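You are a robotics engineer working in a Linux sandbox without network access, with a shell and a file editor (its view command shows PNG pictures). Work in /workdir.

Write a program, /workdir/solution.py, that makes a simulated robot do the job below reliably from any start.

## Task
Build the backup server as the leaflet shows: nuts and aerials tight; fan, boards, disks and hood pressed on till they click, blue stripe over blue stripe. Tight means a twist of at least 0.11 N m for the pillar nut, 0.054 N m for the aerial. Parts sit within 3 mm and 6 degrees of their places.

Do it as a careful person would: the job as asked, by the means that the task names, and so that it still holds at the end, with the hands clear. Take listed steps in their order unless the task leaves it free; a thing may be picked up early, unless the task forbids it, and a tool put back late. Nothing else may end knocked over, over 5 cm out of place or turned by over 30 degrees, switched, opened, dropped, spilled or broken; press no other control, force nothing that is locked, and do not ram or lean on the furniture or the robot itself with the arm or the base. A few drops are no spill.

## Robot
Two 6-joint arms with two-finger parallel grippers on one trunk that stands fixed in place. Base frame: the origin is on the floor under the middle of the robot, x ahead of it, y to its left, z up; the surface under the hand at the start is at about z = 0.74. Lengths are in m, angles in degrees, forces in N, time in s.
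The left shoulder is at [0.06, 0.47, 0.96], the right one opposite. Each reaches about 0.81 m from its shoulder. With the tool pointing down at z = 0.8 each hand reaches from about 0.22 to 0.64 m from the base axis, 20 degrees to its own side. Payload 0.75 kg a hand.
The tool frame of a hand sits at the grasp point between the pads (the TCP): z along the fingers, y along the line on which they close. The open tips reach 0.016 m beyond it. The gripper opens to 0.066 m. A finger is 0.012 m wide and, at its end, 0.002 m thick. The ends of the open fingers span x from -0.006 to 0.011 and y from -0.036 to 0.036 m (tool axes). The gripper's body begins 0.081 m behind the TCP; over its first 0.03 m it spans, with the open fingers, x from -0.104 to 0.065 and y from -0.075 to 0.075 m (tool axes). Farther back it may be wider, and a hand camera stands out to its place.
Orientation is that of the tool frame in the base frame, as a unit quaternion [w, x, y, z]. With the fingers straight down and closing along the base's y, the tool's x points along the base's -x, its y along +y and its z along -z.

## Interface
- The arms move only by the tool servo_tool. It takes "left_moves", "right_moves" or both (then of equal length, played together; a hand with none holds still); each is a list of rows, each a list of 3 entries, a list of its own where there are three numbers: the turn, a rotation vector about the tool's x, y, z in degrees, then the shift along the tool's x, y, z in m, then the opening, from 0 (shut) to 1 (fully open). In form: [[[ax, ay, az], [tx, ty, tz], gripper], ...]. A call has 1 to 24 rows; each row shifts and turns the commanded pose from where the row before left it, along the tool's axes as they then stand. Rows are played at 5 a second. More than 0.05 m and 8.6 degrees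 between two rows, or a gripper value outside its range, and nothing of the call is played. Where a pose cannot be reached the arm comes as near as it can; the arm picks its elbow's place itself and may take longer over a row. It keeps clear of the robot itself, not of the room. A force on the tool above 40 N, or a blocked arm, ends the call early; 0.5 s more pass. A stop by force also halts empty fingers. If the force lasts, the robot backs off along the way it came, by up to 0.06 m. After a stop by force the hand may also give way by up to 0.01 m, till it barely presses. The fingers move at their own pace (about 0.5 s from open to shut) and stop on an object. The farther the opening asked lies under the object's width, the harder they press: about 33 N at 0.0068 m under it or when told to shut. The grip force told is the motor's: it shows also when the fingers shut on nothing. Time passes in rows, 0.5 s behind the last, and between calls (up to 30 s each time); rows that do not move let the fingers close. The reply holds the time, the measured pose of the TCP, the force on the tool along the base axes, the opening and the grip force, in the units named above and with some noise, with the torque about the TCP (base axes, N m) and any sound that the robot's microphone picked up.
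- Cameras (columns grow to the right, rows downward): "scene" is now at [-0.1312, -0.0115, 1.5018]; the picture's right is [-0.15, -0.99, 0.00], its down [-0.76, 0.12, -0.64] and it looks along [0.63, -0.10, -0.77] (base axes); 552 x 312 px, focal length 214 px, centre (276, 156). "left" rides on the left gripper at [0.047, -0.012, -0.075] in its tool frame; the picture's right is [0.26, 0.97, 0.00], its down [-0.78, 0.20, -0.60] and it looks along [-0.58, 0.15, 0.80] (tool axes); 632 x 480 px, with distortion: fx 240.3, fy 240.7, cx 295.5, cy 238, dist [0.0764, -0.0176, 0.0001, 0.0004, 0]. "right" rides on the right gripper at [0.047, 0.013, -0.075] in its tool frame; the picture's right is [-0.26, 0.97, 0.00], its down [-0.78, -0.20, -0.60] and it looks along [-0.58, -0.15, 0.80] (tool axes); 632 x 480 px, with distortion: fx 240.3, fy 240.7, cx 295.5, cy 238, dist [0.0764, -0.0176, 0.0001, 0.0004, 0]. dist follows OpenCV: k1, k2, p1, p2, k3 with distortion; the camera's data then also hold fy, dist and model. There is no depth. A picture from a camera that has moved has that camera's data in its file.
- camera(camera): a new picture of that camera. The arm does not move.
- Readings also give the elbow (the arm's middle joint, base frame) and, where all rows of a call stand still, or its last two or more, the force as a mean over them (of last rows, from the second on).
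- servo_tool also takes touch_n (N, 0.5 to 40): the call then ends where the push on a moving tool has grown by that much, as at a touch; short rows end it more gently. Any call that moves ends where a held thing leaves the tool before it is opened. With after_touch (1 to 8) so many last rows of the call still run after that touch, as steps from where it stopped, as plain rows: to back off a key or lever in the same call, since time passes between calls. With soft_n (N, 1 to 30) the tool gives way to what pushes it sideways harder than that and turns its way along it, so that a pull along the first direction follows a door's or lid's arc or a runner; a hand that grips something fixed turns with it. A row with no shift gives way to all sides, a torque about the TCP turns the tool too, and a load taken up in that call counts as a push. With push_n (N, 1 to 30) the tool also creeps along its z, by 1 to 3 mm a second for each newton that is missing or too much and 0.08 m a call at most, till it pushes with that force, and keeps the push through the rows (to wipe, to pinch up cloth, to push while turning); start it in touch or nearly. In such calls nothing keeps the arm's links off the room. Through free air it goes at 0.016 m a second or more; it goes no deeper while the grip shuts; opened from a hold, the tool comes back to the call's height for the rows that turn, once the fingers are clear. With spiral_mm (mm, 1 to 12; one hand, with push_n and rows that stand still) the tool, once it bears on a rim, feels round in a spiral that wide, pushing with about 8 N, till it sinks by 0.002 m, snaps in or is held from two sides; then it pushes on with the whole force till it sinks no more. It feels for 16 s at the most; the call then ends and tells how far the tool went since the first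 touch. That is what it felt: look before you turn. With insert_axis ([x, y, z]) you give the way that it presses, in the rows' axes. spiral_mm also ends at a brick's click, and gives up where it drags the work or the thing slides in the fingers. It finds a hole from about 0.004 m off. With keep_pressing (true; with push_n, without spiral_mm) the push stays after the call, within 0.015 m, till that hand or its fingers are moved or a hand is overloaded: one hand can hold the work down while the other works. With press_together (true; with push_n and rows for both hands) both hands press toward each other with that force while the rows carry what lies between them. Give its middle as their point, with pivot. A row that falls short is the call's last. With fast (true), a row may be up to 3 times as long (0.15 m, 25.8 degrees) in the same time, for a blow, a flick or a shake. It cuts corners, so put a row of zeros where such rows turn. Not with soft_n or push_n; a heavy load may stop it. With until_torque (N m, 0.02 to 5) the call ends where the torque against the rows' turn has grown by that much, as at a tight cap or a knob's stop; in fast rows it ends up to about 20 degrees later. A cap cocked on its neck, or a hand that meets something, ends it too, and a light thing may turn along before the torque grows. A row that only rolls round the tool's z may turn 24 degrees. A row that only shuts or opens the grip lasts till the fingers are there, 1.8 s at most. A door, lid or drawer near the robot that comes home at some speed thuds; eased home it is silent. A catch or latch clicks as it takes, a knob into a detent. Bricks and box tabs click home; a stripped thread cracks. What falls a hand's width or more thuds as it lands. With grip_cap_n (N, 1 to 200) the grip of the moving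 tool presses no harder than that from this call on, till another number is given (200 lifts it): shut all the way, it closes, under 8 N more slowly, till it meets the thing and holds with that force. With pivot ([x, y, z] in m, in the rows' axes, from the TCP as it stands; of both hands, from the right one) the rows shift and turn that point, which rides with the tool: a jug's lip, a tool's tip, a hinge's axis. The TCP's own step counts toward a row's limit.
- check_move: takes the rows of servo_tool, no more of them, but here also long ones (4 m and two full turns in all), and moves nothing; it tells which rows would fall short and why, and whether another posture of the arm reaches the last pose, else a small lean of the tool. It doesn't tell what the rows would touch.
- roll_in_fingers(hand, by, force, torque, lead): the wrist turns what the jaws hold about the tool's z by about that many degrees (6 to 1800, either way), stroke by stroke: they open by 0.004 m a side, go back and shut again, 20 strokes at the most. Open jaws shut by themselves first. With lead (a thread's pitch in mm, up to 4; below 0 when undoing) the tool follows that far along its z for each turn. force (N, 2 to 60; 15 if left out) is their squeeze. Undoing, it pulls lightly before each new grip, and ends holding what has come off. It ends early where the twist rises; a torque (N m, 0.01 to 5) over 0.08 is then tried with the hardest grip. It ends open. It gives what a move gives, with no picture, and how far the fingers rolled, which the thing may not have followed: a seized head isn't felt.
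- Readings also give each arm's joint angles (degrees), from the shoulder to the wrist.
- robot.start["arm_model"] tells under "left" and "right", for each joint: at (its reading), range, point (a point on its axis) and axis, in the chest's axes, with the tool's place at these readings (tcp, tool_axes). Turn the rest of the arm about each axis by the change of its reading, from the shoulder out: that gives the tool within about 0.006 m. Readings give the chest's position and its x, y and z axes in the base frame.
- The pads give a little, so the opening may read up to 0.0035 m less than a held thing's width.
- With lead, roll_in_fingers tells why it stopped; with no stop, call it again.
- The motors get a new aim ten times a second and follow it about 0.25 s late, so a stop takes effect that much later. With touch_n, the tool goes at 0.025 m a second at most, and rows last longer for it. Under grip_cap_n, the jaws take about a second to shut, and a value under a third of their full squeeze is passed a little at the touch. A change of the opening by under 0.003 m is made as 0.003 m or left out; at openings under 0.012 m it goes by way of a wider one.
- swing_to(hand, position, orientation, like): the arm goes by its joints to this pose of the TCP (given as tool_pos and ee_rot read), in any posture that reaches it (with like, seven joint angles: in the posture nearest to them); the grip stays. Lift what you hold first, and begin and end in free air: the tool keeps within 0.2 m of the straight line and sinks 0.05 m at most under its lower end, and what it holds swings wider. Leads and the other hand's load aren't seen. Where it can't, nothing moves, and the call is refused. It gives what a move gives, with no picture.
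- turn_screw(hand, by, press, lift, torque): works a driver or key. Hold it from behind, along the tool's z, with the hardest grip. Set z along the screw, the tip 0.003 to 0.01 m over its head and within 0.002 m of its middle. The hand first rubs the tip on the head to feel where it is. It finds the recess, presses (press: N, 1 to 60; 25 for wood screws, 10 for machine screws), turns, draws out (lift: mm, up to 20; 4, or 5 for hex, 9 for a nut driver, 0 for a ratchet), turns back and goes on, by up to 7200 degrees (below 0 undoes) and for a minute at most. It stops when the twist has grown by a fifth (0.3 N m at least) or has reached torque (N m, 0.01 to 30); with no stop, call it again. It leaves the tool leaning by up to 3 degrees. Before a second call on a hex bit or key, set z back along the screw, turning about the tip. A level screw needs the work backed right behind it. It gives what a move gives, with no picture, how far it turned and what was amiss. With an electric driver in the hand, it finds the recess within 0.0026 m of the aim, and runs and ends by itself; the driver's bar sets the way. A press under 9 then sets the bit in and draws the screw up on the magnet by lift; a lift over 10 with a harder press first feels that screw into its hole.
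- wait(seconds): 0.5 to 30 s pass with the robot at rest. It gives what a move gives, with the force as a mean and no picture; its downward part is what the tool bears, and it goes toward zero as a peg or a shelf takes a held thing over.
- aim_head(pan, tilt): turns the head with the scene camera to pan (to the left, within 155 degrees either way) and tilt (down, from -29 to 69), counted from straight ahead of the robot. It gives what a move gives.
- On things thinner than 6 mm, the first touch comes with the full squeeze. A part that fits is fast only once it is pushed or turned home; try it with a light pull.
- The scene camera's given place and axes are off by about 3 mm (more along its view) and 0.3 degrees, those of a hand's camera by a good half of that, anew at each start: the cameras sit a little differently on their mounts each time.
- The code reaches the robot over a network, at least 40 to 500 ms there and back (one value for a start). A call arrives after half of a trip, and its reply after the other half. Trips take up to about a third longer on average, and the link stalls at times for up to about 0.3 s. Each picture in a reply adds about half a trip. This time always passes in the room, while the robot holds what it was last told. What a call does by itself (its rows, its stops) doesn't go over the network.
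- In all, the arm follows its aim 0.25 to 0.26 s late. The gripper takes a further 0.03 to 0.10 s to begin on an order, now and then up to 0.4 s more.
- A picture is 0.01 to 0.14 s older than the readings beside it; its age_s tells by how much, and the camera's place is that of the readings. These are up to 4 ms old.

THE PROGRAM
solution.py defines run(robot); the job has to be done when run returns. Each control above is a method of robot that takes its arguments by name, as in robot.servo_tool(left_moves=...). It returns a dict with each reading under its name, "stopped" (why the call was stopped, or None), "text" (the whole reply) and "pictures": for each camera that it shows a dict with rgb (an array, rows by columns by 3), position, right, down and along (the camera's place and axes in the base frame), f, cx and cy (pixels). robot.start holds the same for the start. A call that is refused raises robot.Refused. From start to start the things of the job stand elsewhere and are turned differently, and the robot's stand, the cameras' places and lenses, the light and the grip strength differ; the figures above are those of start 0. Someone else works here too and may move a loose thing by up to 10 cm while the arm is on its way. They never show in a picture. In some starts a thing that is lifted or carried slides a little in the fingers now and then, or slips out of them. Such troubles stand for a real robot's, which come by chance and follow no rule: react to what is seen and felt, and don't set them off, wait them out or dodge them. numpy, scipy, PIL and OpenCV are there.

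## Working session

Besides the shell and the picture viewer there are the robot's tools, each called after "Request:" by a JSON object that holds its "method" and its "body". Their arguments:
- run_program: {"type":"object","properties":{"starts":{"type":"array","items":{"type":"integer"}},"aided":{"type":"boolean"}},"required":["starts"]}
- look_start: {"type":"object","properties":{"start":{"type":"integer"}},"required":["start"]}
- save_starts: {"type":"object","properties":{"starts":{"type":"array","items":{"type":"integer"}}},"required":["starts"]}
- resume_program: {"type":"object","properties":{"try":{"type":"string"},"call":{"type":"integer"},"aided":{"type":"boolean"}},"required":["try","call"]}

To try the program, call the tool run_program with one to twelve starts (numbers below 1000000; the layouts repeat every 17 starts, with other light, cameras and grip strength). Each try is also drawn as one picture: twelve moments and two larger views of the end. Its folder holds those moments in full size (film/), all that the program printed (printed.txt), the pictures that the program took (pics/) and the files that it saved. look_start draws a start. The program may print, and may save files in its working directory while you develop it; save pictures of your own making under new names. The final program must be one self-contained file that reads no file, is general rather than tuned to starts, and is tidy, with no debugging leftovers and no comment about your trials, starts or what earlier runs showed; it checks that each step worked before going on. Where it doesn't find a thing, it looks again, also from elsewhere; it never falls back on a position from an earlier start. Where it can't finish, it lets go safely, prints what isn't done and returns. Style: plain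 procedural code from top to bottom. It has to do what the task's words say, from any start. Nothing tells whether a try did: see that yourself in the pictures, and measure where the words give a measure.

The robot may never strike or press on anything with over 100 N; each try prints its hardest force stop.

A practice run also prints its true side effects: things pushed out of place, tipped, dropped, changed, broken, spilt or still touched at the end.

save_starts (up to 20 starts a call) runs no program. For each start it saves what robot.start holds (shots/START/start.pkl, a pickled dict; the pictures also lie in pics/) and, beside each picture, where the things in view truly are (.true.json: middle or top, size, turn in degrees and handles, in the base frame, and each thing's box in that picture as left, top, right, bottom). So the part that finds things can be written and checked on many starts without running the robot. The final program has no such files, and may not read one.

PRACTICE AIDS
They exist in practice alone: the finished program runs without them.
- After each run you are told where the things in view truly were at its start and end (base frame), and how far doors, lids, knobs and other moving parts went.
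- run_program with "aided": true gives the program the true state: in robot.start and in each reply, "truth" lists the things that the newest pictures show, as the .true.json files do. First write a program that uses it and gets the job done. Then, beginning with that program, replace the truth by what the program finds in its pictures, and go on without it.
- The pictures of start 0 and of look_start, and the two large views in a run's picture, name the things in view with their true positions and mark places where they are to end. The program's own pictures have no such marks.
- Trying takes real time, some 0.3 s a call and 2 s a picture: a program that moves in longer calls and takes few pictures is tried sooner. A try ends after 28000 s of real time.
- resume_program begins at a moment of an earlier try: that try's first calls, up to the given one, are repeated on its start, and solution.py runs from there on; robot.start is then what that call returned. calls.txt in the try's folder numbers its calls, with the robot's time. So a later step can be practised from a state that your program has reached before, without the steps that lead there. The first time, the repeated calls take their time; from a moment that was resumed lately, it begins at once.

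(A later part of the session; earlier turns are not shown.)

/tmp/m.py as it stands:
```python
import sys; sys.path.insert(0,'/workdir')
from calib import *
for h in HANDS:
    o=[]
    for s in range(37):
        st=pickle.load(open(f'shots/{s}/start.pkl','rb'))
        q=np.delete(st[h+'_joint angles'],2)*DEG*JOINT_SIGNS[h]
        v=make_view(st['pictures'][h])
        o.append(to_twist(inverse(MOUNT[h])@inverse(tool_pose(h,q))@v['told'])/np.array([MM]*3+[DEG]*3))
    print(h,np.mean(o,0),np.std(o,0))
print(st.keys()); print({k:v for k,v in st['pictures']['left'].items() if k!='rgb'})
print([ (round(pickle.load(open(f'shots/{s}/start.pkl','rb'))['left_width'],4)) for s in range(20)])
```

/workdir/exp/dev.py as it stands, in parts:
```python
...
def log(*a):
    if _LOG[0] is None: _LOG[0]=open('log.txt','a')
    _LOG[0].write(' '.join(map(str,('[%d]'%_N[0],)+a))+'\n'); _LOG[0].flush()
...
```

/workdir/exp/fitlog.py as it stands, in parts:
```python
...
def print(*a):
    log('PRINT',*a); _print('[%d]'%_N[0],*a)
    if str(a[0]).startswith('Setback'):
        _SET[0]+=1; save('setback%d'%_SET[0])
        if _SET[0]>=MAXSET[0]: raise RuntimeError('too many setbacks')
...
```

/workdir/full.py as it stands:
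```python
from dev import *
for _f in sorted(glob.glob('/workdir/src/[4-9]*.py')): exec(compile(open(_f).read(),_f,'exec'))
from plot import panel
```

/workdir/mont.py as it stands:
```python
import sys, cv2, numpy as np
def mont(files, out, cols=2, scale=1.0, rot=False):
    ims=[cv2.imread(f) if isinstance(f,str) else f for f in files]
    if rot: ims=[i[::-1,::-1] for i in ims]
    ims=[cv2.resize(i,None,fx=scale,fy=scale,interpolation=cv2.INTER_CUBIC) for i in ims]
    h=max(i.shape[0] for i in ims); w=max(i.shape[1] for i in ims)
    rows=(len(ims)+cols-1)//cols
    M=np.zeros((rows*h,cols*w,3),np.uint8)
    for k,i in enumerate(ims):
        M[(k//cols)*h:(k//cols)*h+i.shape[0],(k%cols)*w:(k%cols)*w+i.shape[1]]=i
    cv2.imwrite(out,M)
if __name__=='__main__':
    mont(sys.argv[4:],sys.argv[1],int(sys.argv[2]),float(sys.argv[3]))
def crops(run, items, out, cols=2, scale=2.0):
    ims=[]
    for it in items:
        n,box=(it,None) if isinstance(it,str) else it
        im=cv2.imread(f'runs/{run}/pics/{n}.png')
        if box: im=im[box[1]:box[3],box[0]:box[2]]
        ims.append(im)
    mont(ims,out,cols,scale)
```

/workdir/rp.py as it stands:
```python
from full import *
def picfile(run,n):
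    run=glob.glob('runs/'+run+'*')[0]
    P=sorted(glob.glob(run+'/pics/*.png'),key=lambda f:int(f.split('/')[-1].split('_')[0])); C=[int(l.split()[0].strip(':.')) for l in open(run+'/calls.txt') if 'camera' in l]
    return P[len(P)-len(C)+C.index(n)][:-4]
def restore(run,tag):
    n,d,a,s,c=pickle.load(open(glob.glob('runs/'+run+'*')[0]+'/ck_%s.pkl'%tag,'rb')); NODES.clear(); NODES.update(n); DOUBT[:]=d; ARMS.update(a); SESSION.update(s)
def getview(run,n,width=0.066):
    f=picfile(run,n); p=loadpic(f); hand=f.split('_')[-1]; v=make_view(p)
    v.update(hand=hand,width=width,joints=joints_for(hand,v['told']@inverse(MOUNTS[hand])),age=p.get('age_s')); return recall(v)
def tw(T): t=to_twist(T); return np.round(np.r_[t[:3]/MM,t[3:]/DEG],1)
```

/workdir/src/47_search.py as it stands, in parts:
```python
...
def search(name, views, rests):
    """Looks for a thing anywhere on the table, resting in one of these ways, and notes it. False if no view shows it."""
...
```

```bash
cd /workdir && cat lg.sh m.py t5.py; ls runs/048_start52 | head -50; ./lg.sh 048_start52 0 140 | cut -c1-190 | head -120
```

```text
#!/bin/bash
# lg.sh RUN from to [all]
f=$(ls -d runs/$1*)/log.txt
if [ -z "$4" ]; then
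awk -F'[][]' -v a=$2 -v b=$3 '$2>=a && $2<=b' $f | grep -v "see .* True share 0.[5-9].*surprise [0-2]" | grep -v "let_go\|next_hop\|plan_case_path \.\|step_back\|  roll " | sed 's/  */ /g; s/array(//g' | cut -c1-150
else awk -F'[][]' -v a=$2 -v b=$3 '$2>=a && $2<=b' $f | sed 's/  */ /g; s/array(//g' | cut -c1-150; fi
import sys,cv2,glob
from mont import mont
# usage: m.py run cols scale n[:x0,y0,x1,y1] ...   (n = call number; prefix r for raw picture)
run,cols,sc=sys.argv[1],int(sys.argv[2]),float(sys.argv[3]); ims=[]; box=None
run=glob.glob('runs/'+run+'*')[0]
def raw(n):
    P=sorted(glob.glob(run+'/pics/*.png'),key=lambda f:int(f.split('/')[-1].split('_')[0])); C=[int(l.split()[0].strip(':.')) for l in open(run+'/calls.txt') if 'camera' in l]
    return P[len(P)-len(C)+C.index(n)]
for a in sys.argv[4:]:
    n,*b=a.split(':')
    if b: box=[int(v) for v in b[0].split(',')] if b[0] else None
    if n[0]=='r':
        im=cv2.resize(cv2.imread(raw(int(n[1:]))),None,fx=2,fy=2,interpolation=cv2.INTER_CUBIC)
    else: im=cv2.imread(run+'/see_%04d.jpg'%int(n))
    if box: im=im[2*box[1]:2*box[3],2*box[0]:2*box[2]]
    im=cv2.resize(im,None,fx=sc/2,fy=sc/2,interpolation=cv2.INTER_AREA if sc<2 else cv2.INTER_CUBIC); cv2.putText(im,n,(5,20),0,0.6,(0,255,255),2); ims.append(im)
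mont(ims,'v/a.png',cols)
import sys,glob,pickle
from full import *
from rp import picfile
from sv import loadpic
np.set_printoptions(precision=1,suppress=True,linewidth=200)
def state(run,ck):
    n,d,a,s,c=pickle.load(open(glob.glob('runs/'+run+'*')[0]+'/ck_%s.pkl'%ck,'rb')); NODES.clear(); NODES.update(n); DOUBT[:]=d; ARMS.update(a); SESSION.update(s)
    b=SESSION['bare']; SESSION['near']=0.14+0.003*np.flatnonzero((b>0).any(1))[0]; return c
def view_at(run,c):
    f=picfile(run,c); h=f.split('_')[-1].split('.')[0]
    v=make_view(loadpic(f.replace('.png',''))); v.update(hand=h,width=ARMS[h]['width'],joints=joints_for(h,v['told']@inverse(MOUNTS[h]))); return recall(v)
if __name__=='__main__':
  for run,ck,name in (('047_start51','setback1','case'),('047_start51','setback2','case'),('047_start54','setback2','case'),('047_start54','setback6','hood')):
    c=state(run,ck); v=view_at(run,c); f=fit_thing(v,name); print(run,c,name,'%.2f'%f['share'],len(f['edges']['points']),f['twist']/np.r_[[MM]*3,[DEG]*3],np.sqrt(np.diag(np.linalg.inv(f['told']+f['trust'])))/np.r_[[MM]*3,[DEG]*3])
    if name=='case':
        notice(v,'case'); f=fit_thing(v,'hood',slip('right' if holder_of('hood')=='right' else 'left',1.5,2)); print('   hood','%.2f'%f['share'],len(f['edges']['points']),f['twist']/np.r_[[MM]*3,[DEG]*3])
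calls.txt
ck_setback1.pkl
ck_setback2.pkl
ck_setback3.pkl
ck_setback4.pkl
ck_setback5.pkl
ck_setback6.pkl
ck_setback7.pkl
ck_setback8.pkl
ck_survey.pkl
film
film.png
log.txt
moves.pkl
pics
printed.txt
see_0023.jpg
see_0025.jpg
see_0031.jpg
see_0035.jpg
see_0041.jpg
see_0046.jpg
see_0048.jpg
see_0052.jpg
see_0056.jpg
see_0063.jpg
see_0069.jpg
see_0071.jpg
see_0075.jpg
see_0077.jpg
see_0079.jpg
see_0081.jpg
see_0083.jpg
see_0085.jpg
see_0087.jpg
see_0089.jpg
see_0091.jpg
see_0093.jpg
see_0095.jpg
see_0100.jpg
see_0104.jpg
see_0106.jpg
see_0110.jpg
see_0114.jpg
see_0116.jpg
see_0125.jpg
see_0127.jpg
see_0139.jpg
see_0141.jpg
see_0152.jpg
[19] CHECKPOINT survey call 19
[19] plan_case_path done 24s 
[19] pick left heat sink [392 9 740 85 0] lean 0 w 46 at [ 0. 0. 14.]
[29] pick done 15s ('F [ 4.3 -6.2 -0.2] T [0. 0.04 0.06] w 45.1 sq 32', [ 0.2, 0. , -0.6, 0. , -0.1, -0. ]))
[31] held heat sink [ 0.3 0. -0.6 -0.1 -0.1 -0.2] true [0.387, 0.009, 0.781] yaw -95.0 tilt 0 est-true [4. 1. 0.]
[31] put left [320 258 740 0 0]
[35] held heat sink [ 0.3 0. -0.9 0. -0.3 -0.1] true [0.316, 0.258, 0.784] yaw 179.0 tilt 0 est-true [ 3. 0. -0.]
[41] put done 16s F [-0.8 -0.1 -3.5] T [-0.04 -0.06 0.04] w 56.1 sq 0
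[41] pick left fan [375 126 740 71 0] lean 0 w 46 at [0. 0. 7.]
[50] pick done 12s ('F [-0.1 -0.1 5.3] T [ 0.07 0.09 -0.03] w 44.9 sq 32', [-0. , 0. , 0. , -0. , -0.2, -0. ]))
[52] held fan [ 0.3 -0. 0.1 -0.1 -0.2 -0.1] true [0.372, 0.125, 0.776] yaw -19.0 tilt 0 est-true [ 3. 1. -0.]
[52] put left [332 378 740 0 0]
[56] held fan [ 0.3 -0. 0.1 -0.1 -0.2 -0.1] true [0.329, 0.375, 0.776] yaw -90.0 tilt 0 est-true [2. 2. 0.]
[63] put done 17s F [-0.5 -0.7 -4. ] T [-0.03 -0.08 0.02] w 55.9 sq 0
[63] draw_case .
[63] pick right case [562 -15 740 -83 0] lean 32 w 16 at [77. 0. 24.]
[73] pick done 11s ('F [-3.7 -2.7 4.6] T [-0.15 0.28 -0.03] w 15.9 sq 32', [-0.6, 0. , -0.3, -0. , -0.1, -0. ]))
[75] see case True share 0.46 n 719 surprise 0.3 [ 0.2 -0.1 -0.5 0.4 -0.3 -0. ]
[75] carrying [566.9 2.7 740.2 -83.9 0. 0. ] [-0.2 -0.1 -0.4 0.2 -0.4 -0.1] load 3.0 F [-8. -8.6 -1.4] T [-0.04 -0.26 -0.02] w 16.1 sq 32 true [0.563,
[77] see case True share 0.47 n 718 surprise 0.1 [-0. 0. 0.3 -0. 0.1 -0. ]
[77] carrying [555.8 35.5 740.9 -83.2 0.1 0.1] [-0.2 -0.1 -0.5 0.1 -0.4 -0. ] load 3.0 F [ -6.8 -10.2 -2.3] T [0.09 0.1 0.03] w 16.1 sq 32 true [0.552
[79] see case True share 0.47 n 730 surprise 0.4 [ 0.2 1. -0.7 0. -0.4 -0.8]
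[79] carrying [536.3 40.4 740.7 -72.7 0.1 0.1] [-0.1 0. -0.3 0.8 -0.5 0.4] load 3.0 F [ 7.2 7. -9.2] T [-0.17 -0.04 -0.24] w 16.1 sq 32 true [0.532, 0
[81] see case True share 0.48 n 715 surprise 0.2 [ 0.1 0.5 -0.4 -0. -0.2 -0.3]
[81] carrying [513.3 42.9 740.8 -60.3 -0. 0.1] [-0.1 0.1 -0.2 1.2 -0.4 0.6] load 3.0 F [ 8.1 7. -8.9] T [-0.34 -0.01 -0.2 ] w 16.1 sq 32 true [0.509, 
[83] see case True share 0.49 n 721 surprise 0.2 [ 0. 0.2 -0.1 -0.4 -0.1 -0.3]
[83] carrying [500.1 48.9 740.4 -48.4 0.1 0.1] [-0.2 0.2 -0.2 1.4 -0. 0.8] load 3.0 F [-5.1 -5.3 -2.2] T [-0.17 0. -0.2 ] w 16.1 sq 32 true [0.497, 0.
[85] see case True share 0.48 n 712 surprise 0.1 [-0.1 0. 0.2 0.1 0.2 0.1]
[85] carrying [477.9 50.3 741.3 -40.3 0.3 0.2] [-0.2 0.1 -0.2 1.2 -0.1 0.8] load 3.0 F [ 9.4 5. -8.8] T [-0.03 -0.28 -0.28] w 16.1 sq 32 true [0.475, 
[87] carrying [435.8 50.7 740.9 -39.8 0. 0.2] [-0.1 0.1 -0.2 1.2 -0.5 0.6] load 3.0 F [ 9.2 6. -9.6] T [-0.17 -0.2 -0.17] w 16.1 sq 32 true [0.433, 0.
[89] see case True share 0.48 n 719 surprise 0.1 [-0. -0.2 0. 0. 0. 0.2]
[89] carrying [400.3 51.1 741.1 -36.1 0. 0.2] [-0.1 0.1 -0.2 1.1 -0.5 0.4] load 3.0 F [ 6.8 6.5 -8. ] T [-0.16 -0.05 -0.14] w 16.1 sq 32 true [0.398, 
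[91] carrying [383.4 56. 741.5 -18.1 0.1 0.6] [ 0.1 0.1 -0.2 1.3 -0.9 0.7] load 3.0 F [-5.1 -3.9 -2.8] T [-0.19 -0.14 -0.29] w 16.1 sq 32 true [0.381,
[93] carrying [370.2 52.3 740.9 -0.6 0.2 0.2] [-0.1 0.3 -0.1 1.9 -0.1 0.9] load 3.0 F [-5.5 -4. -2.8] T [-0.21 -0.11 -0.25] w 16.1 sq 32 true [0.369, 
[95] carrying [369.7 51.5 740.9 -0.4 0.2 0.2] [-0.1 0.2 -0.1 1.7 -0.1 0.7] load 3.0 F [ 8.7 9.2 -8.9] T [ 0.14 -0.14 -0.22] w 16.1 sq 32 true [0.368, 
[100] draw_case done 55s ([ 0.1, -2.5, -0.1, 0. , 0. , 2.5]), 'true [0.368, 0.048, 0.757] yaw -1.0 tilt 0 est-true [2. 3. 1.]')
[100] pick right processor [343 -77 761 -98 0] lean 8 w 38 at [0. 0. 2.]
[108] pick done 9s ('F [-2. -2.2 2.6] T [ 0.09 -0.11 0. ] w 36.3 sq 32', [ 0.5, -0. , -1.3, 0. , -0.1, -0. ]))
[110] held processor [ 0.4 -0. -1.3 -0. -0.4 -0.1] true [0.338, -0.079, 0.794] yaw -98.0 tilt 1 est-true [ 3. 2. -1.]
[110] line_up right [-33 0 17 0 0] 0.006500000000000001
[114] held processor [ 0.8 -0.1 -1.8 -0.1 -1.2 -0.1] true [0.334, 0.051, 0.794] yaw -1.0 tilt 1 est-true [ 2. 1. -0.]
[116] held processor [ 0.9 -0.1 -2. -0.2 -1.7 -0.1] true [0.335, 0.05, 0.77] yaw -1.0 tilt 1 est-true [ 2. 1. -0.]
[117] line_up done 12s [ 0.9 -0.1 -2. -0.2 -1.7 -0.1]
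[118] push to 0.0 2N -> [0.1 1. 2.3] [ 0.5 -0.1 0. ] F [-1.3 -1.4 6.5] T [ 0.08 -0.24 -0.04] w 36.3 sq 32
[120] push to 0.0 2N -> [0. 2.8 2.3] [ 0.7 -0.1 0.1] F [ 0. -1.7 4.8] T [-0.06 -0.03 0.05] w 36.3 sq 33
[122] push to 0.0 2N -> [-0.4 -0.6 2.4] [ 0.7 -0.1 0.1] F [1.7 2.8 8. ] T [-0.04 -0.14 -0.02] w 36.3 sq 33
[123] line_up right [-33 0 17 0 0] 0.006500000000000001
[125] held processor [ 1. -0.1 -2.1 -0.3 -2. -0.1] true [0.334, 0.049, 0.796] yaw -1.0 tilt 1 est-true [ 2. 2. -1.]
[127] held processor [ 1.1 -0.1 -2. -0.5 -2.1 -0.1] true [0.335, 0.049, 0.769] yaw -1.0 tilt 2 est-true [ 2. 1. -0.]
[131] line_up done 8s [ 1.1 -0.1 -2. -0.5 -2.1 -0.1]
[132] push to 0.0 2N -> [-0.2 -0.8 2.7] [0.3 0.1 0. ] F [-3.7 -4.4 6.7] T [ 0.04 -0.19 -0.03] w 36.3 sq 32
[134] push to 0.0 2N -> [-0.3 -0.5 2.6] [ 0.5 -0.3 -0. ] F [4.6 4.4 4.9] T [-0.08 -0.09 0. ] w 36.3 sq 33
[136] push to 0.0 2N -> [ 0.2 -0.5 2.4] [0.5 0.1 0. ] F [-2.5 -2. 6.3] T [ 0.06 -0.2 -0.03] w 36.3 sq 32
[137] line_up right [-33 0 17 0 0] 0.006500000000000001
[139] held processor [ 1.1 -0.2 -2.1 -0.6 -2.2 -0.1] true [0.335, 0.049, 0.796] yaw -1.0 tilt 2 est-true [2. 1. 0.]
```

```bash
cd /workdir && python3 m.py 048_start52 3 2 106:200,150,440,370 110 116 127 141 r127; ./lg.sh 048_start52 140 400 | grep push | cut -c1-60 | head -60
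```

```text
[145] push to 0.0 2N -> [ 0.3 -0.1 2.6] [ 0.4 -0.2 0.1] F [-
[147] push to 0.0 2N -> [-1.7 -2.8 3.1] [ 0.3 -0.1 -0.1] F [
[149] push to 0.0 2N -> [1.3 3. 2.7] [ 0.5 0.1 -0.1] F [0.4 
[157] push to 0.0 2N -> [0.5 0.6 3. ] [ 0.5 -0.1 0.1] F [-3.
[159] push to 0.0 2N -> [-0. -0.3 2.9] [ 0.8 -0.1 -0.1] F [0
[161] push to 0.0 2N -> [1. 2.8 3. ] [ 0.5 -0.1 0.1] F [-4.3
[172] push to 0.0 2N -> [0.4 0.9 2.6] [ 0.3 -0.2 0.1] F [0.5
[174] push to 0.0 2N -> [-0.5 0.5 2.8] [ 0.4 -0.2 -0. ] F [2
[176] push to 0.0 2N -> [0.2 0.4 3. ] [ 0.5 -0. -0.1] F [-0.
[183] push to 0.0 2N -> [ 0.8 -0.4 3.1] [ 0.3 -0. -0.2] F [-
[185] push to 0.0 2N -> [-0.2 0.6 2.8] [ 0.3 -0.3 0.1] F [0.
[187] push to 0.0 2N -> [0.1 0.6 3.1] [ 0.5 -0. -0.2] F [-1.
[197] push to 0.0 2N -> [ 0.4 -0.3 2.8] [ 0.5 0. -0.3] F [-0
[199] push to 0.0 2N -> [-0.8 -2.1 3. ] [ 0.6 -0.4 -0. ] F [
[201] push to 0.0 2N -> [1.2 0.5 3. ] [ 0.3 -0. 0. ] F [-6.2
[211] push to 0.0 2N -> [0.2 1.1 3. ] [ 0.7 -0.1 -0.2] F [-2
[213] push to 0.0 2N -> [ 1. -1.5 3. ] [ 1. -0.3 -0. ] F [3.
[215] push to 0.0 2N -> [0.2 2.4 3.2] [ 0.6 -0.1 -0.2] F [-3
[224] push to 0.0 2N -> [1.2 2.9 3.2] [ 0.5 -0.2 0.1] F [-3.
[226] push to 0.0 2N -> [0.8 1.4 3.1] [ 0.4 -0.3 0.1] F [-2.
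[228] push to 0.0 2N -> [-0.1 -0.4 3.1] [ 0.6 -0.2 -0.1] F [
[235] push to 0.0 2N -> [1.2 0.3 2.9] [ 0.7 -0.4 0. ] F [1.6
[237] push to 0.0 2N -> [-1.2 -1.5 3.2] [ 0.6 -0.3 -0.1] F [
[239] push to 0.0 2N -> [-0.3 0. 3. ] [ 0.6 -0.1 -0.1] F [-1
[249] push to 0.0 2N -> [-0.9 -0.3 3.3] [ 0.4 -0.1 -0.1] F [
[251] push to 0.0 2N -> [-2. -4.5 3.9] [ 0.2 0.2 -0.2] F [ 0
[253] push to 0.0 2N -> [1. 2.6 3.4] [ 0.5 -0.1 0.1] F [-1.5
[263] push to 0.0 2N -> [ 1. -0.3 2.8] [ 0.4 -0.2 0.1] F [1.
[265] push to 0.0 2N -> [ 2. -0.3 3. ] [ 0.6 -0.3 0.5] F [0.
[267] push to 0.0 2N -> [1.9 4.3 3.1] [ 0.5 -0.2 0.1] F [1.9
[277] push to 0.0 2N -> [0.1 0.4 3.5] [ 0.2 -0. 0.1] F [-2.3
[279] push to 0.0 2N -> [-0.7 2.2 3.4] [ 0.4 -0.2 0.2] F [-2
[281] push to 0.0 2N -> [-0. -0.2 3.4] [ 0.5 -0.1 0. ] F [-3
[288] push to 0.0 2N -> [-0. 1.3 3.4] [ 0.6 -0.1 0.2] F [ 1.
[290] push to 0.0 2N -> [-1.5 0.1 3.5] [ 0.4 -0.3 0.1] F [-0
[292] push to 0.0 2N -> [ 1. -0.1 3.2] [ 0.6 -0.1 0.2] F [-0
[299] push to 0.0 2N -> [-0.1 0.5 3.1] [ 0.6 -0. 0. ] F [-2.
[301] push to 0.0 2N -> [-1. -2.5 3.3] [ 0.5 -0.2 0.2] F [3.
[303] push to 0.0 2N -> [1.1 1.1 3.1] [0.5 0.1 0.1] F [-4.9 
[311] push to 0.0 2N -> [0.6 1.1 3.1] [ 0.5 -0.1 0.2] F [-0.
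[313] push to 0.0 2N -> [ 0.1 -3. 3.4] [ 0.5 -0.1 0.4] F [ 1
[315] push to 0.0 2N -> [1.5 3.8 3.2] [ 0.7 -0.4 -0.1] F [-0
[325] push to 0.0 2N -> [1. 1.3 3.1] [ 0.4 -0.1 -0.1] F [-0.
[327] push to 0.0 2N -> [-0.4 2.2 2.8] [ 0.3 -0.3 0. ] F [ 1
[329] push to 0.0 2N -> [0.7 0.2 2.8] [ 0.4 -0.2 -0.1] F [ 0
[339] push to 0.0 2N -> [-0.8 0.3 3.3] [ 0.4 -0.1 0.4] F [-0
[341] push to 0.0 2N -> [-2.6 0. 3.6] [ 0.3 -0.3 -0.1] F [4.
[343] push to 0.0 2N -> [-1.2 1.4 3.3] [0.6 0.1 0.3] F [-2.4
[353] push to 0.0 2N -> [ 0.5 -0.8 3.3] [0.4 0.1 0.1] F [-2.
[355] push to 0.0 2N -> [-1.1 -3. 3.4] [ 0.2 -0. 0.4] F [-0.
[357] push to 0.0 2N -> [1.4 1.3 3.3] [0.4 0.2 0.2] F [-3.2 
[365] push to 0.0 2N -> [1.4 0.9 3.2] [ 0.5 -0.2 -0.1] F [-1
[367] push to 0.0 2N -> [ 1.4 -2.7 3.2] [ 0.4 -0.1 0.2] F [ 
[369] push to 0.0 2N -> [1.7 4. 3.2] [ 0.4 -0.1 -0.1] F [-4.
[379] push to 0.0 2N -> [0.2 1.6 3.4] [ 0.3 -0.3 0.2] F [-0.
[381] push to 0.0 2N -> [0.3 2.1 3.2] [ 0.5 -0.2 -0. ] F [0.
[383] push to 0.0 2N -> [0.3 0.6 3.1] [ 0.6 -0.4 -0.1] F [2.
[390] push to 0.0 2N -> [-0.8 0. 3.2] [ 0.3 -0.1 -0. ] F [-3
[392] push to 0.0 2N -> [-1.1 -0.6 3.4] [ 0.5 -0.1 -0.3] F [
[394] push to 0.0 2N -> [-0.1 0.2 3.1] [ 0.3 -0.2 0.1] F [-2
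```

View /workdir/v/a.png

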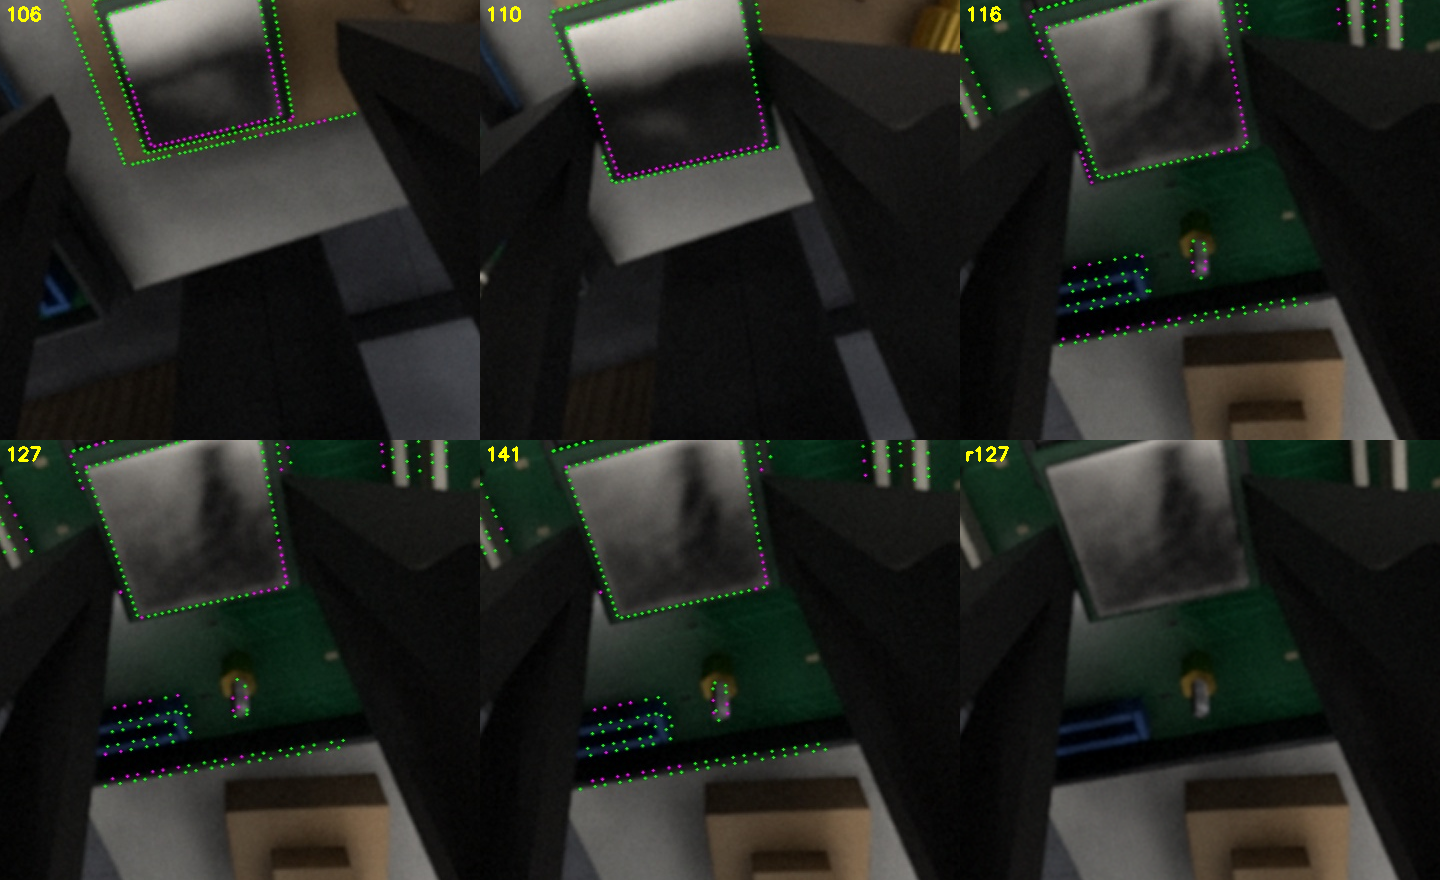

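```bash
cd /workdir && cat > an_p.py <<'E'
import glob,re
for f in sorted(glob.glob('runs/04[3-9]*/log.txt')+glob.glob('runs/05*/log.txt')):
    L=open(f).read().split('\n'); out=[]; on=False
    for l in L:
        if 'pick ' in l and 'processor' in l: on=True; out.append('PICK '+re.search(r'lean -?\d+',l).group(0))
        if 'BUILT processor' in l: break
        if not on: continue
        if 'line_up done' in l: out.append('IH '+' '.join(l.split('[')[-1].strip(']').split()[2:5:2]))
        if 'push to' in l: out.append(l.split('->')[1].split(']')[0].strip(' [').split()[2])
        if 'PRINT' in l: out.append('!'+l.split(':')[-1][-14:])
    if out: print(f.split('/')[1],' '.join(out)[:170])
E
python3 an_p.py
```

```text
043_start1 PICK lean -8 IH -0.6 -1.4 1.9 0.7 0.5
043_start5 PICK lean 8 IH -2.2 -1. 1.9 2. 1.8 1.7 1.8 1.9 3.1 3.1 3. 3.5 3.1 3. !does not go in PICK lean 8 IH 0.5 -0.7 0.8 0.
045_start1 PICK lean 0 IH -0.6 -1.3 3.2 1.7 0.4
045_start2 PICK lean 0 IH 0.5 -1.4 0.7 -0.8
045_start3 PICK lean -8 IH -1.4 -1.4 1.5 1.3
045_start5 PICK lean 8 IH -1.2 -1. 0.9 0.9
047_start51 PICK lean -8 IH -1.6 -0.7 3.3 2.7 3. IH -1.9 -1.4 1.7 1.6
047_start53 PICK lean 0 IH -2.1 -1.1 1.5 1.6
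047_start54 PICK lean -8 IH -1.2 -1.2 0.2 0.2
047_start55 PICK lean 0 IH -0.3 -1. 0.6 0.3
048_start52 PICK lean 8 IH -2. -1.7 2.3 2.3 2.4 IH -2. -2.1 2.7 2.6 2.4 IH -2.1 -2.2 2.6 3.1 2.7 IH -2.2 -2.3 3. 2.9 3. !does not go in IH -2.2 -2.2 2.6 2.8 3. IH -2.3 -2.2 3.1 2.8 3
048_start53 PICK lean 0 IH -0.9 -1.6 0.7 0.6
048_start55 PICK lean 0 IH -3.3 -2.3 2. 2.2 !s off its seat PICK lean 0 IH -0.9 -2.1 -0.3 -0.5
048_start56 PICK lean 0 IH -1.8 -2.1 0.8 0.9
048_start57 PICK lean 0 !t where it was !ere to be seen !ere to be seen !ere to be seen !ere to be seen !ere to be seen !ere to be seen !ere to be seen
048_start58 PICK lean -8 !t where it was PICK lean 8 IH -2.3 -1.2 1.6 2.
048_start59 PICK lean 0 IH 0. -1.8 0.3 -0.3
048_start60 PICK lean -8 IH -0.9 -0.1 0.6 0.5
```

```bash
cd /workdir && ./lg.sh 048_start57 0 200 all | grep -v carrying | tail -42; ls runs/048_start57/see* | tail -8
```

```text
[69] put left [ 248 30 740 -150 0]
[72] see nut 2 True share 0.45 n 45 surprise 1.4 [ 0.2 0.2 -0.2 0.3 -0.2 -0. ]
[72] held nut 2 [ 0.6 -0. 0.1 -0. -0.6 0.1] true [0.245, 0.035, 0.784] yaw 40.0 tilt 1 est-true [ 1. -3. 1.]
[74] let_go left .
[76] let_go done 1s F [ 3.2 -3.2 -2.2] T [ 0.05 0.06 -0.06] w 24.6 sq 0
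[78] see nut 2 True share 0.47 n 73 surprise 1.8 [-1.9 -0.2 0.9 -0. 0.3 -0. ]
[78] put done 10s F [ 3.4 -3.4 -3.7] T [-0.04 -0.07 0.07] w 24.6 sq 0
[78] draw_case .
[78] pick right case [448 21 740 -96 0] lean 8 w 16 at [45. 0. 22.]
[84] see case True share 0.62 n 827 surprise 1.9 [-1.8 -1.4 1. -0.2 -0.1 0. ]
[86] see case True share 0.58 n 784 surprise 1.6 [-0.4 -0.1 0.3 0.1 0. 0. ]
[89] pick done 13s ('F [-2.6 -3.8 4.5] T [-0.14 0.1 0.11] w 16.0 sq 33', [-0.5, 0. , -0.5, 0. , 0.1, 0. ]))
[91] see case True share 0.51 n 699 surprise 0.1 [ 0.1 0.1 -0.1 -0. -0. -0.1]
[93] see case True share 0.50 n 712 surprise 0.1 [ 0.1 -0.1 -0.2 -0.2 -0.2 0.1]
[95] see case True share 0.50 n 712 surprise 0.0 [-0. 0.1 0. 0. 0. -0. ]
[97] see case True share 0.49 n 708 surprise 0.0 [ 0. 0. -0.1 0. -0.1 0. ]
[98] let_go right .
[100] let_go done 1s F [ 2.2 3.6 -0.6] T [-0.02 0.06 -0.03] w 23.9 sq 0
[102] see case True share 0.64 n 866 surprise 0.9 [-0.6 0.1 0.6 -0.1 0. -0.1]
[102] draw_case done 28s ([ 0.1, 1.9, -0. , 0. , 0. , -0.3]), 'true [0.365, 0.043, 0.757] yaw -105.0 tilt 0 est-true [ 0. -5. 0.]')
[102] next_hop processor . .
[102] next_hop done 0s 
[102] pick left processor [224 -20 761 -94 0] lean 0 w 38 at [0. 0. 2.]
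[108] see peg holder True share 0.70 n 338 surprise 1.8 [ 1.5 0.4 -0.8 -0.4 0.1 -0. ]
[108] see processor True share 0.77 n 166 surprise 1.6 [0.4 0.1 0.6 0.5 0.7 0.1]
[110] see peg holder True share 0.70 n 311 surprise 1.3 [-0.1 -0. -0.1 -0.2 -0.1 -0. ]
[110] see processor True share 0.75 n 181 surprise 1.5 [-0.1 -0. 0.3 0.3 0.2 0. ]
[114] pick done 13s ('F [0. 2.4 4.8] T [-0.08 -0.06 -0.07] w 36.3 sq 33', [-0.6, 0. , 0.7, -0. , 0.1, -0. ]))
[115] <servo_tool> stopped in row 5 (left hand): the held thing left the tool; the commanded pose is now the measured one ['stopped in row 5 (left han
[116] lose processor
[116] PRINT Setback with the processor: the processor is not where it was
[116] CHECKPOINT setback1 call 116
[116] step_back
[118] find processor
[150] PRINT Setback with the processor: the processor is nowhere to be seen
[150] CHECKPOINT setback2 call 150
[150] step_back
[150] find processor
[182] PRINT Setback with the processor: the processor is nowhere to be seen
[182] CHECKPOINT setback3 call 182
[182] step_back
[182] find processor
runs/048_start57/see_0086.jpg
runs/048_start57/see_0091.jpg
runs/048_start57/see_0093.jpg
runs/048_start57/see_0095.jpg
runs/048_start57/see_0097.jpg
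runs/048_start57/see_0102.jpg
runs/048_start57/see_0108.jpg
runs/048_start57/see_0110.jpg
```

```bash
cd /workdir && grep -n "processor" runs/048_start58/log.txt | head -20 | cut -c1-200; grep -A6 "pick .* processor" runs/048_start58/log.txt | head -12 | cut -c1-200; sed -n 112,135p runs/048_start57/calls.txt | cut -c1-100; python3 m.py 048_start57 3 1.5 110:120,60,480,380 r120 r122 r124 r126 r128
```

```text
50:[75] next_hop processor . .
52:[75] pick left processor [322 -51 761 -82   0] lean -8 w 38 at [0. 0. 2.]
54:[79]    see processor True share 0.65 n 175 surprise 1.5 [ 0.5  0.4 -0.3 -0.  -0.7  0.1]
57:[81]    see processor True share 0.64 n 204 surprise 1.0 [ 0.1  0.1  0.1 -0.  -0.4  0. ]
58:[88] lose processor
59:[88] PRINT Setback with the processor: the processor is not where it was
62:[89] find processor
66:[105] next_hop processor . .
68:[105] pick left processor [323 -50 761 -82   1] lean 8 w 38 at [0. 0. 2.]
70:[109]    see processor True share 0.80 n 194 surprise 1.2 [ 0.7 -1.2 -0.2 -0.4  0.  -0.1]
73:[111]    see processor True share 0.75 n 208 surprise 0.9 [ 0.1 -0.   0.1 -0.3  0.1  0.1]
75:[118]    see processor True share 0.71 n 179 surprise 1.4 [ 0.1 -0.8  0.2 -0.2 -0.3 -0.2]
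76:[118]      held processor [ 0.1 -0.  -1.2 -0.3 -0.4  0.1] true [0.317, -0.057, 0.795] yaw -82.0 tilt 2 est-true [ 6.  4. -1.]
78:[120]    see processor True share 0.61 n 135 surprise 3.6 [ 0.1  0.   1.  -0.7 -0.3  0. ]
80:[120]      held processor [ 0.4 -0.1 -2.  -0.5 -1.   0.1] true [0.339, 0.069, 0.795] yaw 1.0 tilt 1 est-true [5. 4. 0.]
81:[122]    see processor True share 0.69 n 143 surprise 1.5 [ 0.   0.1  0.4 -0.2 -0.2  0. ]
83:[122]      held processor [ 0.6 -0.1 -2.3 -0.7 -1.2  0. ] true [0.338, 0.067, 0.77] yaw 0.0 tilt 2 est-true [ 5.  4. -0.]
90:[130]    see processor True share 0.65 n 201 surprise 0.8 [ 0.3 -0.4 -0.6 -1.2 -0.1  0. ]
91:[130] BUILT processor True calls 111 real 175 true [0.338, 0.066, 0.76] yaw 0.0 tilt 0 est-true [ 5.  5. -0.]
92:[130] CHECKPOINT done processor call 130
[75] pick left processor [322 -51 761 -82   0] lean -8 w 38 at [0. 0. 2.]
[79]    see peg holder True share 0.67 n 230 surprise 0.6 [ 0.   0.5  0.3  0.   0.1 -0. ]
[79]    see processor True share 0.65 n 175 surprise 1.5 [ 0.5  0.4 -0.3 -0.  -0.7  0.1]
[79]    see nut 1 True share 0.57 n 41 surprise 0.8 [-0.3  0.5  0.2  0.1  0.4 -0. ]
[81]    see peg holder True share 0.67 n 234 surprise 1.1 [-0.2  0.2 -0.  -0.  -0.1 -0. ]
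[81]    see processor True share 0.64 n 204 surprise 1.0 [ 0.1  0.1  0.1 -0.  -0.4  0. ]
[88] lose processor
--
[105] pick left processor [323 -50 761 -82   1] lean 8 w 38 at [0. 0. 2.]
[109]    see peg holder True share 0.68 n 121 surprise 0.8 [-0.8  0.7  0.1  0.1 -0.1  0.1]
[109]    see processor True share 0.80 n 194 surprise 1.2 [ 0.7 -1.2 -0.2 -0.4  0.  -0.1]
[109]    see nut 1 True share 0.51 n 67 surprise 1.5 [-0.4  0.1  0.6 -0.  -0.2 -0. ]
112 217.8 s servo_tool
113 219.6 s servo_tool
114 221.2 s servo_tool
115 223.2 s servo_tool
116 224.0 s swing_to
117 225.8 s servo_tool
118 228.2 s servo_tool
119 231.6 s servo_tool
120 231.7 s camera
121 233.5 s servo_tool
122 233.6 s camera
123 236.5 s servo_tool
124 236.5 s camera
125 238.4 s servo_tool
126 238.4 s camera
127 240.7 s servo_tool
128 244.3 s servo_tool
129 244.3 s camera
130 246.2 s servo_tool
131 246.3 s camera
132 248.3 s servo_tool
133 248.4 s camera
134 252.2 s servo_tool
135 256.4 s servo_toolTraceback (most recent call last):
  File "/workdir/m.py", line 13, in <module>
    im=cv2.resize(cv2.imread(raw(int(n[1:]))),None,fx=2,fy=2,interpolation=cv2.INTER_CUBIC)
                             ~~~^^^^^^^^^^^^
  File "/workdir/m.py", line 8, in raw
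    return P[len(P)-len(C)+C.index(n)]
                           ~~~~~~~^^^
ValueError: 128 is not in list
```

```bash
cd /workdir && python3 m.py 048_start57 3 0.8 110 r120 r122 r124 r129 r131
```

```text
(no output)
```

View /workdir/v/a.png

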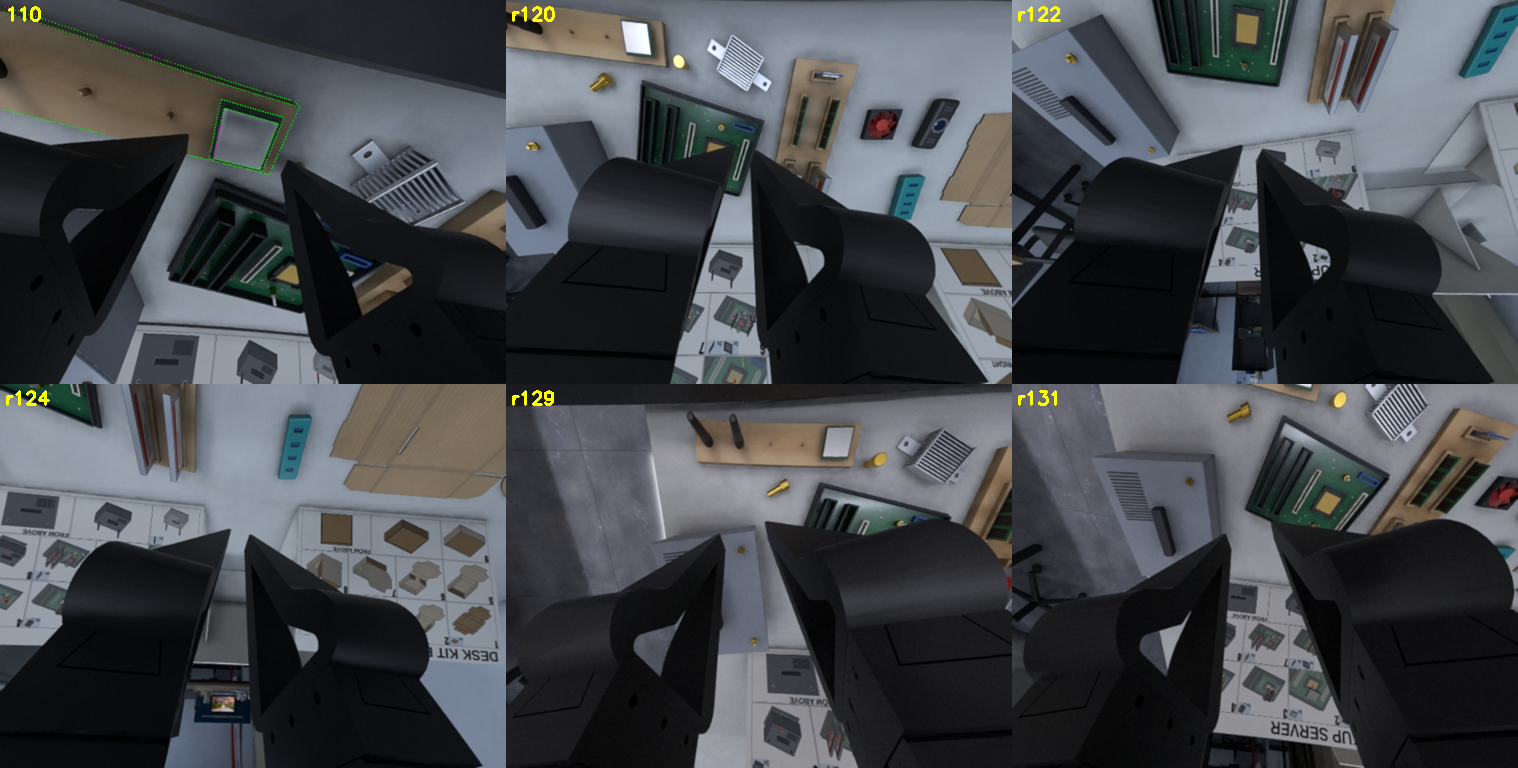

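```bash
cd /workdir && cat > an_d.py <<'E'
import glob,re
picks={}
for f in sorted(glob.glob('runs/0[3-9]*/log.txt')):
    L=open(f).read().split('\n'); last=None; n=0
    for i,l in enumerate(L):
        m=re.match(r'\[(\d+)\] pick (\w+) ([a-z ]+?)( \d)? \[',l)
        if m: last=(m.group(3),l,i); picks[m.group(3)]=picks.get(m.group(3),0)+1
        if 'left the tool' in l and last:
            steps=[x.split('] ')[1].split()[0] for x in L[last[2]+1:i] if x.strip() and not x.split('] ')[1].startswith(' ')]
            print(f.split('/')[1],last[1][:70],'|',l.split(']')[0][1:],re.search(r'row \d+',l).group(0),steps[-3:])
print(picks)
E
python3 an_d.py
```

```text
042_start0 [611] pick left nut 2 [271 272 740 180   0] lean 0 w 15 | 711 row 4 ['take_again', 'take_again', 'take_again']
042_start2 [88] pick left case [602  52 740   0   0] lean -24 w 10 | 111 row 8 []
042_start3 [232] pick left heat sink [320 403 740 180   0] lean 0 w 46 | 247 row 4 ['line_up']
043_start2 [159] pick left case [562  53 740  -1   0] lean -8 w 10 | 178 row 5 ['lose', 'PRINT', 'step_back']
043_start5 [66] pick right case [574 -16 740 -62   0] lean 40 w 10 | 80 row 4 []
045_start1 [183] pick left heat sink [332 365 740   0   0] lean 0 w 46 at [ 0.  0 | 196 row 4 ['line_up']
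045_start5 [63] pick right case [574 -23 740 -66   0] lean 40 w 10 at [-79.   0.  | 78 row 8 []
048_start57 [102] pick left processor [224 -20 761 -94   0] lean 0 w 38 at [0. 0.  | 115 row 5 []
{'nut': 69, 'fan': 35, 'wireless card': 13, 'memory': 26, 'disk': 42, 'hood': 14, 'aerial': 31, 'heat sink': 44, 'case': 108, 'processor': 27}
```

```bash
cd /workdir && ./lg.sh 048_start59 700 1100 | cut -c1-170 | grep -n "" | sed -n '1,200p' | grep -v "push to\|take_again" | tail -60 | head -44
```

```text
1:[713] find done 18s ([356., 139., 841.]), 'true [0.37, 0.106, 0.842] yaw -156.0 tilt 93 est-true [-14. 33. 41.]')
2:[713] pick left aerial 1 [356 139 841 26 1] lean 0 w 9 at [ 0. 0. 68.]
3:[716] see aerial 1 False share 0.10 n 54 surprise 3.3 [-2.4 -4.8 -0.1 -0. 0.1 -0.5]
4:[718] see aerial 1 False share 0.09 n 69 surprise 3.5 [-2.7 -5. -0.1 0. 0.1 -0.5]
5:[721] lose aerial 1
6:[721] PRINT Setback with the aerial 1: the aerial 1 is not where it was
7:[721] CHECKPOINT setback4 call 721
8:[722] find aerial 1
9:[738] find done 16s ([356., 138., 841.]), 'true [0.37, 0.106, 0.842] yaw -156.0 tilt 93 est-true [-13. 32. 41.]')
10:[738] pick left aerial 1 [356 138 841 26 1] lean 0 w 9 at [ 0. 0. 68.]
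11:[742] see aerial 1 False share 0.14 n 54 surprise 2.0 [-1.6 -2.5 -0. -0.1 -0.1 -0.1]
12:[744] see aerial 1 False share 0.13 n 64 surprise 1.7 [ 1.9 -1.4 -0.1 -0.1 0.1 -0.2]
13:[749] lose aerial 1
14:[749] PRINT Setback with the aerial 1: the aerial 1 is not where it was
15:[749] CHECKPOINT setback5 call 749
16:[750] find aerial 1
17:[767] find done 18s ([355., 138., 841.]), 'true [0.37, 0.106, 0.842] yaw -156.0 tilt 93 est-true [-14. 32. 41.]')
18:[767] pick left aerial 1 [355 138 841 26 1] lean 0 w 9 at [ 0. 0. 68.]
19:[770] see aerial 1 False share 0.12 n 53 surprise 2.7 [-2. -4. -0.1 0.1 0.1 -0.2]
20:[772] see aerial 1 False share 0.08 n 65 surprise 2.6 [-1.9 -3.8 -0.1 0.1 0.1 -0.1]
21:[776] lose aerial 1
22:[776] PRINT Setback with the aerial 1: the aerial 1 is not where it was
23:[776] CHECKPOINT setback6 call 776
24:[777] find aerial 1
25:[793] find done 16s ([355., 138., 841.]), 'true [0.37, 0.106, 0.842] yaw -156.0 tilt 93 est-true [-14. 32. 41.]')
26:[793] pick left aerial 1 [355 138 841 26 1] lean 0 w 9 at [ 0. 0. 68.]
27:[797] see aerial 1 False share 0.17 n 54 surprise 2.1 [-2.1 -2.6 -0. -0. 0.1 -0. ]
28:[799] see aerial 1 False share 0.11 n 65 surprise 1.6 [ 1.9 -1.3 -0.1 -0.1 0. -0.1]
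29:[807] lose aerial 1
30:[807] PRINT Setback with the aerial 1: the aerial 1 is not where it was
31:[807] CHECKPOINT setback7 call 807
32:[808] find aerial 1
33:[825] find done 17s ([355., 138., 841.]), 'true [0.37, 0.106, 0.842] yaw -156.0 tilt 93 est-true [-14. 32. 41.]')
34:[825] pick left aerial 1 [355 138 841 26 1] lean 0 w 9 at [ 0. 0. 68.]
35:[828] see aerial 1 False share 0.10 n 55 surprise 1.8 [-1.7 -2.3 -0.1 0. 0. -0. ]
36:[830] see aerial 1 False share 0.08 n 68 surprise 2.5 [-1.6 -3.8 -0.1 0.1 0.1 -0.1]
37:[835] lose aerial 1
38:[835] PRINT Setback with the aerial 1: the aerial 1 is not where it was
39:[835] CHECKPOINT setback8 call 835
```

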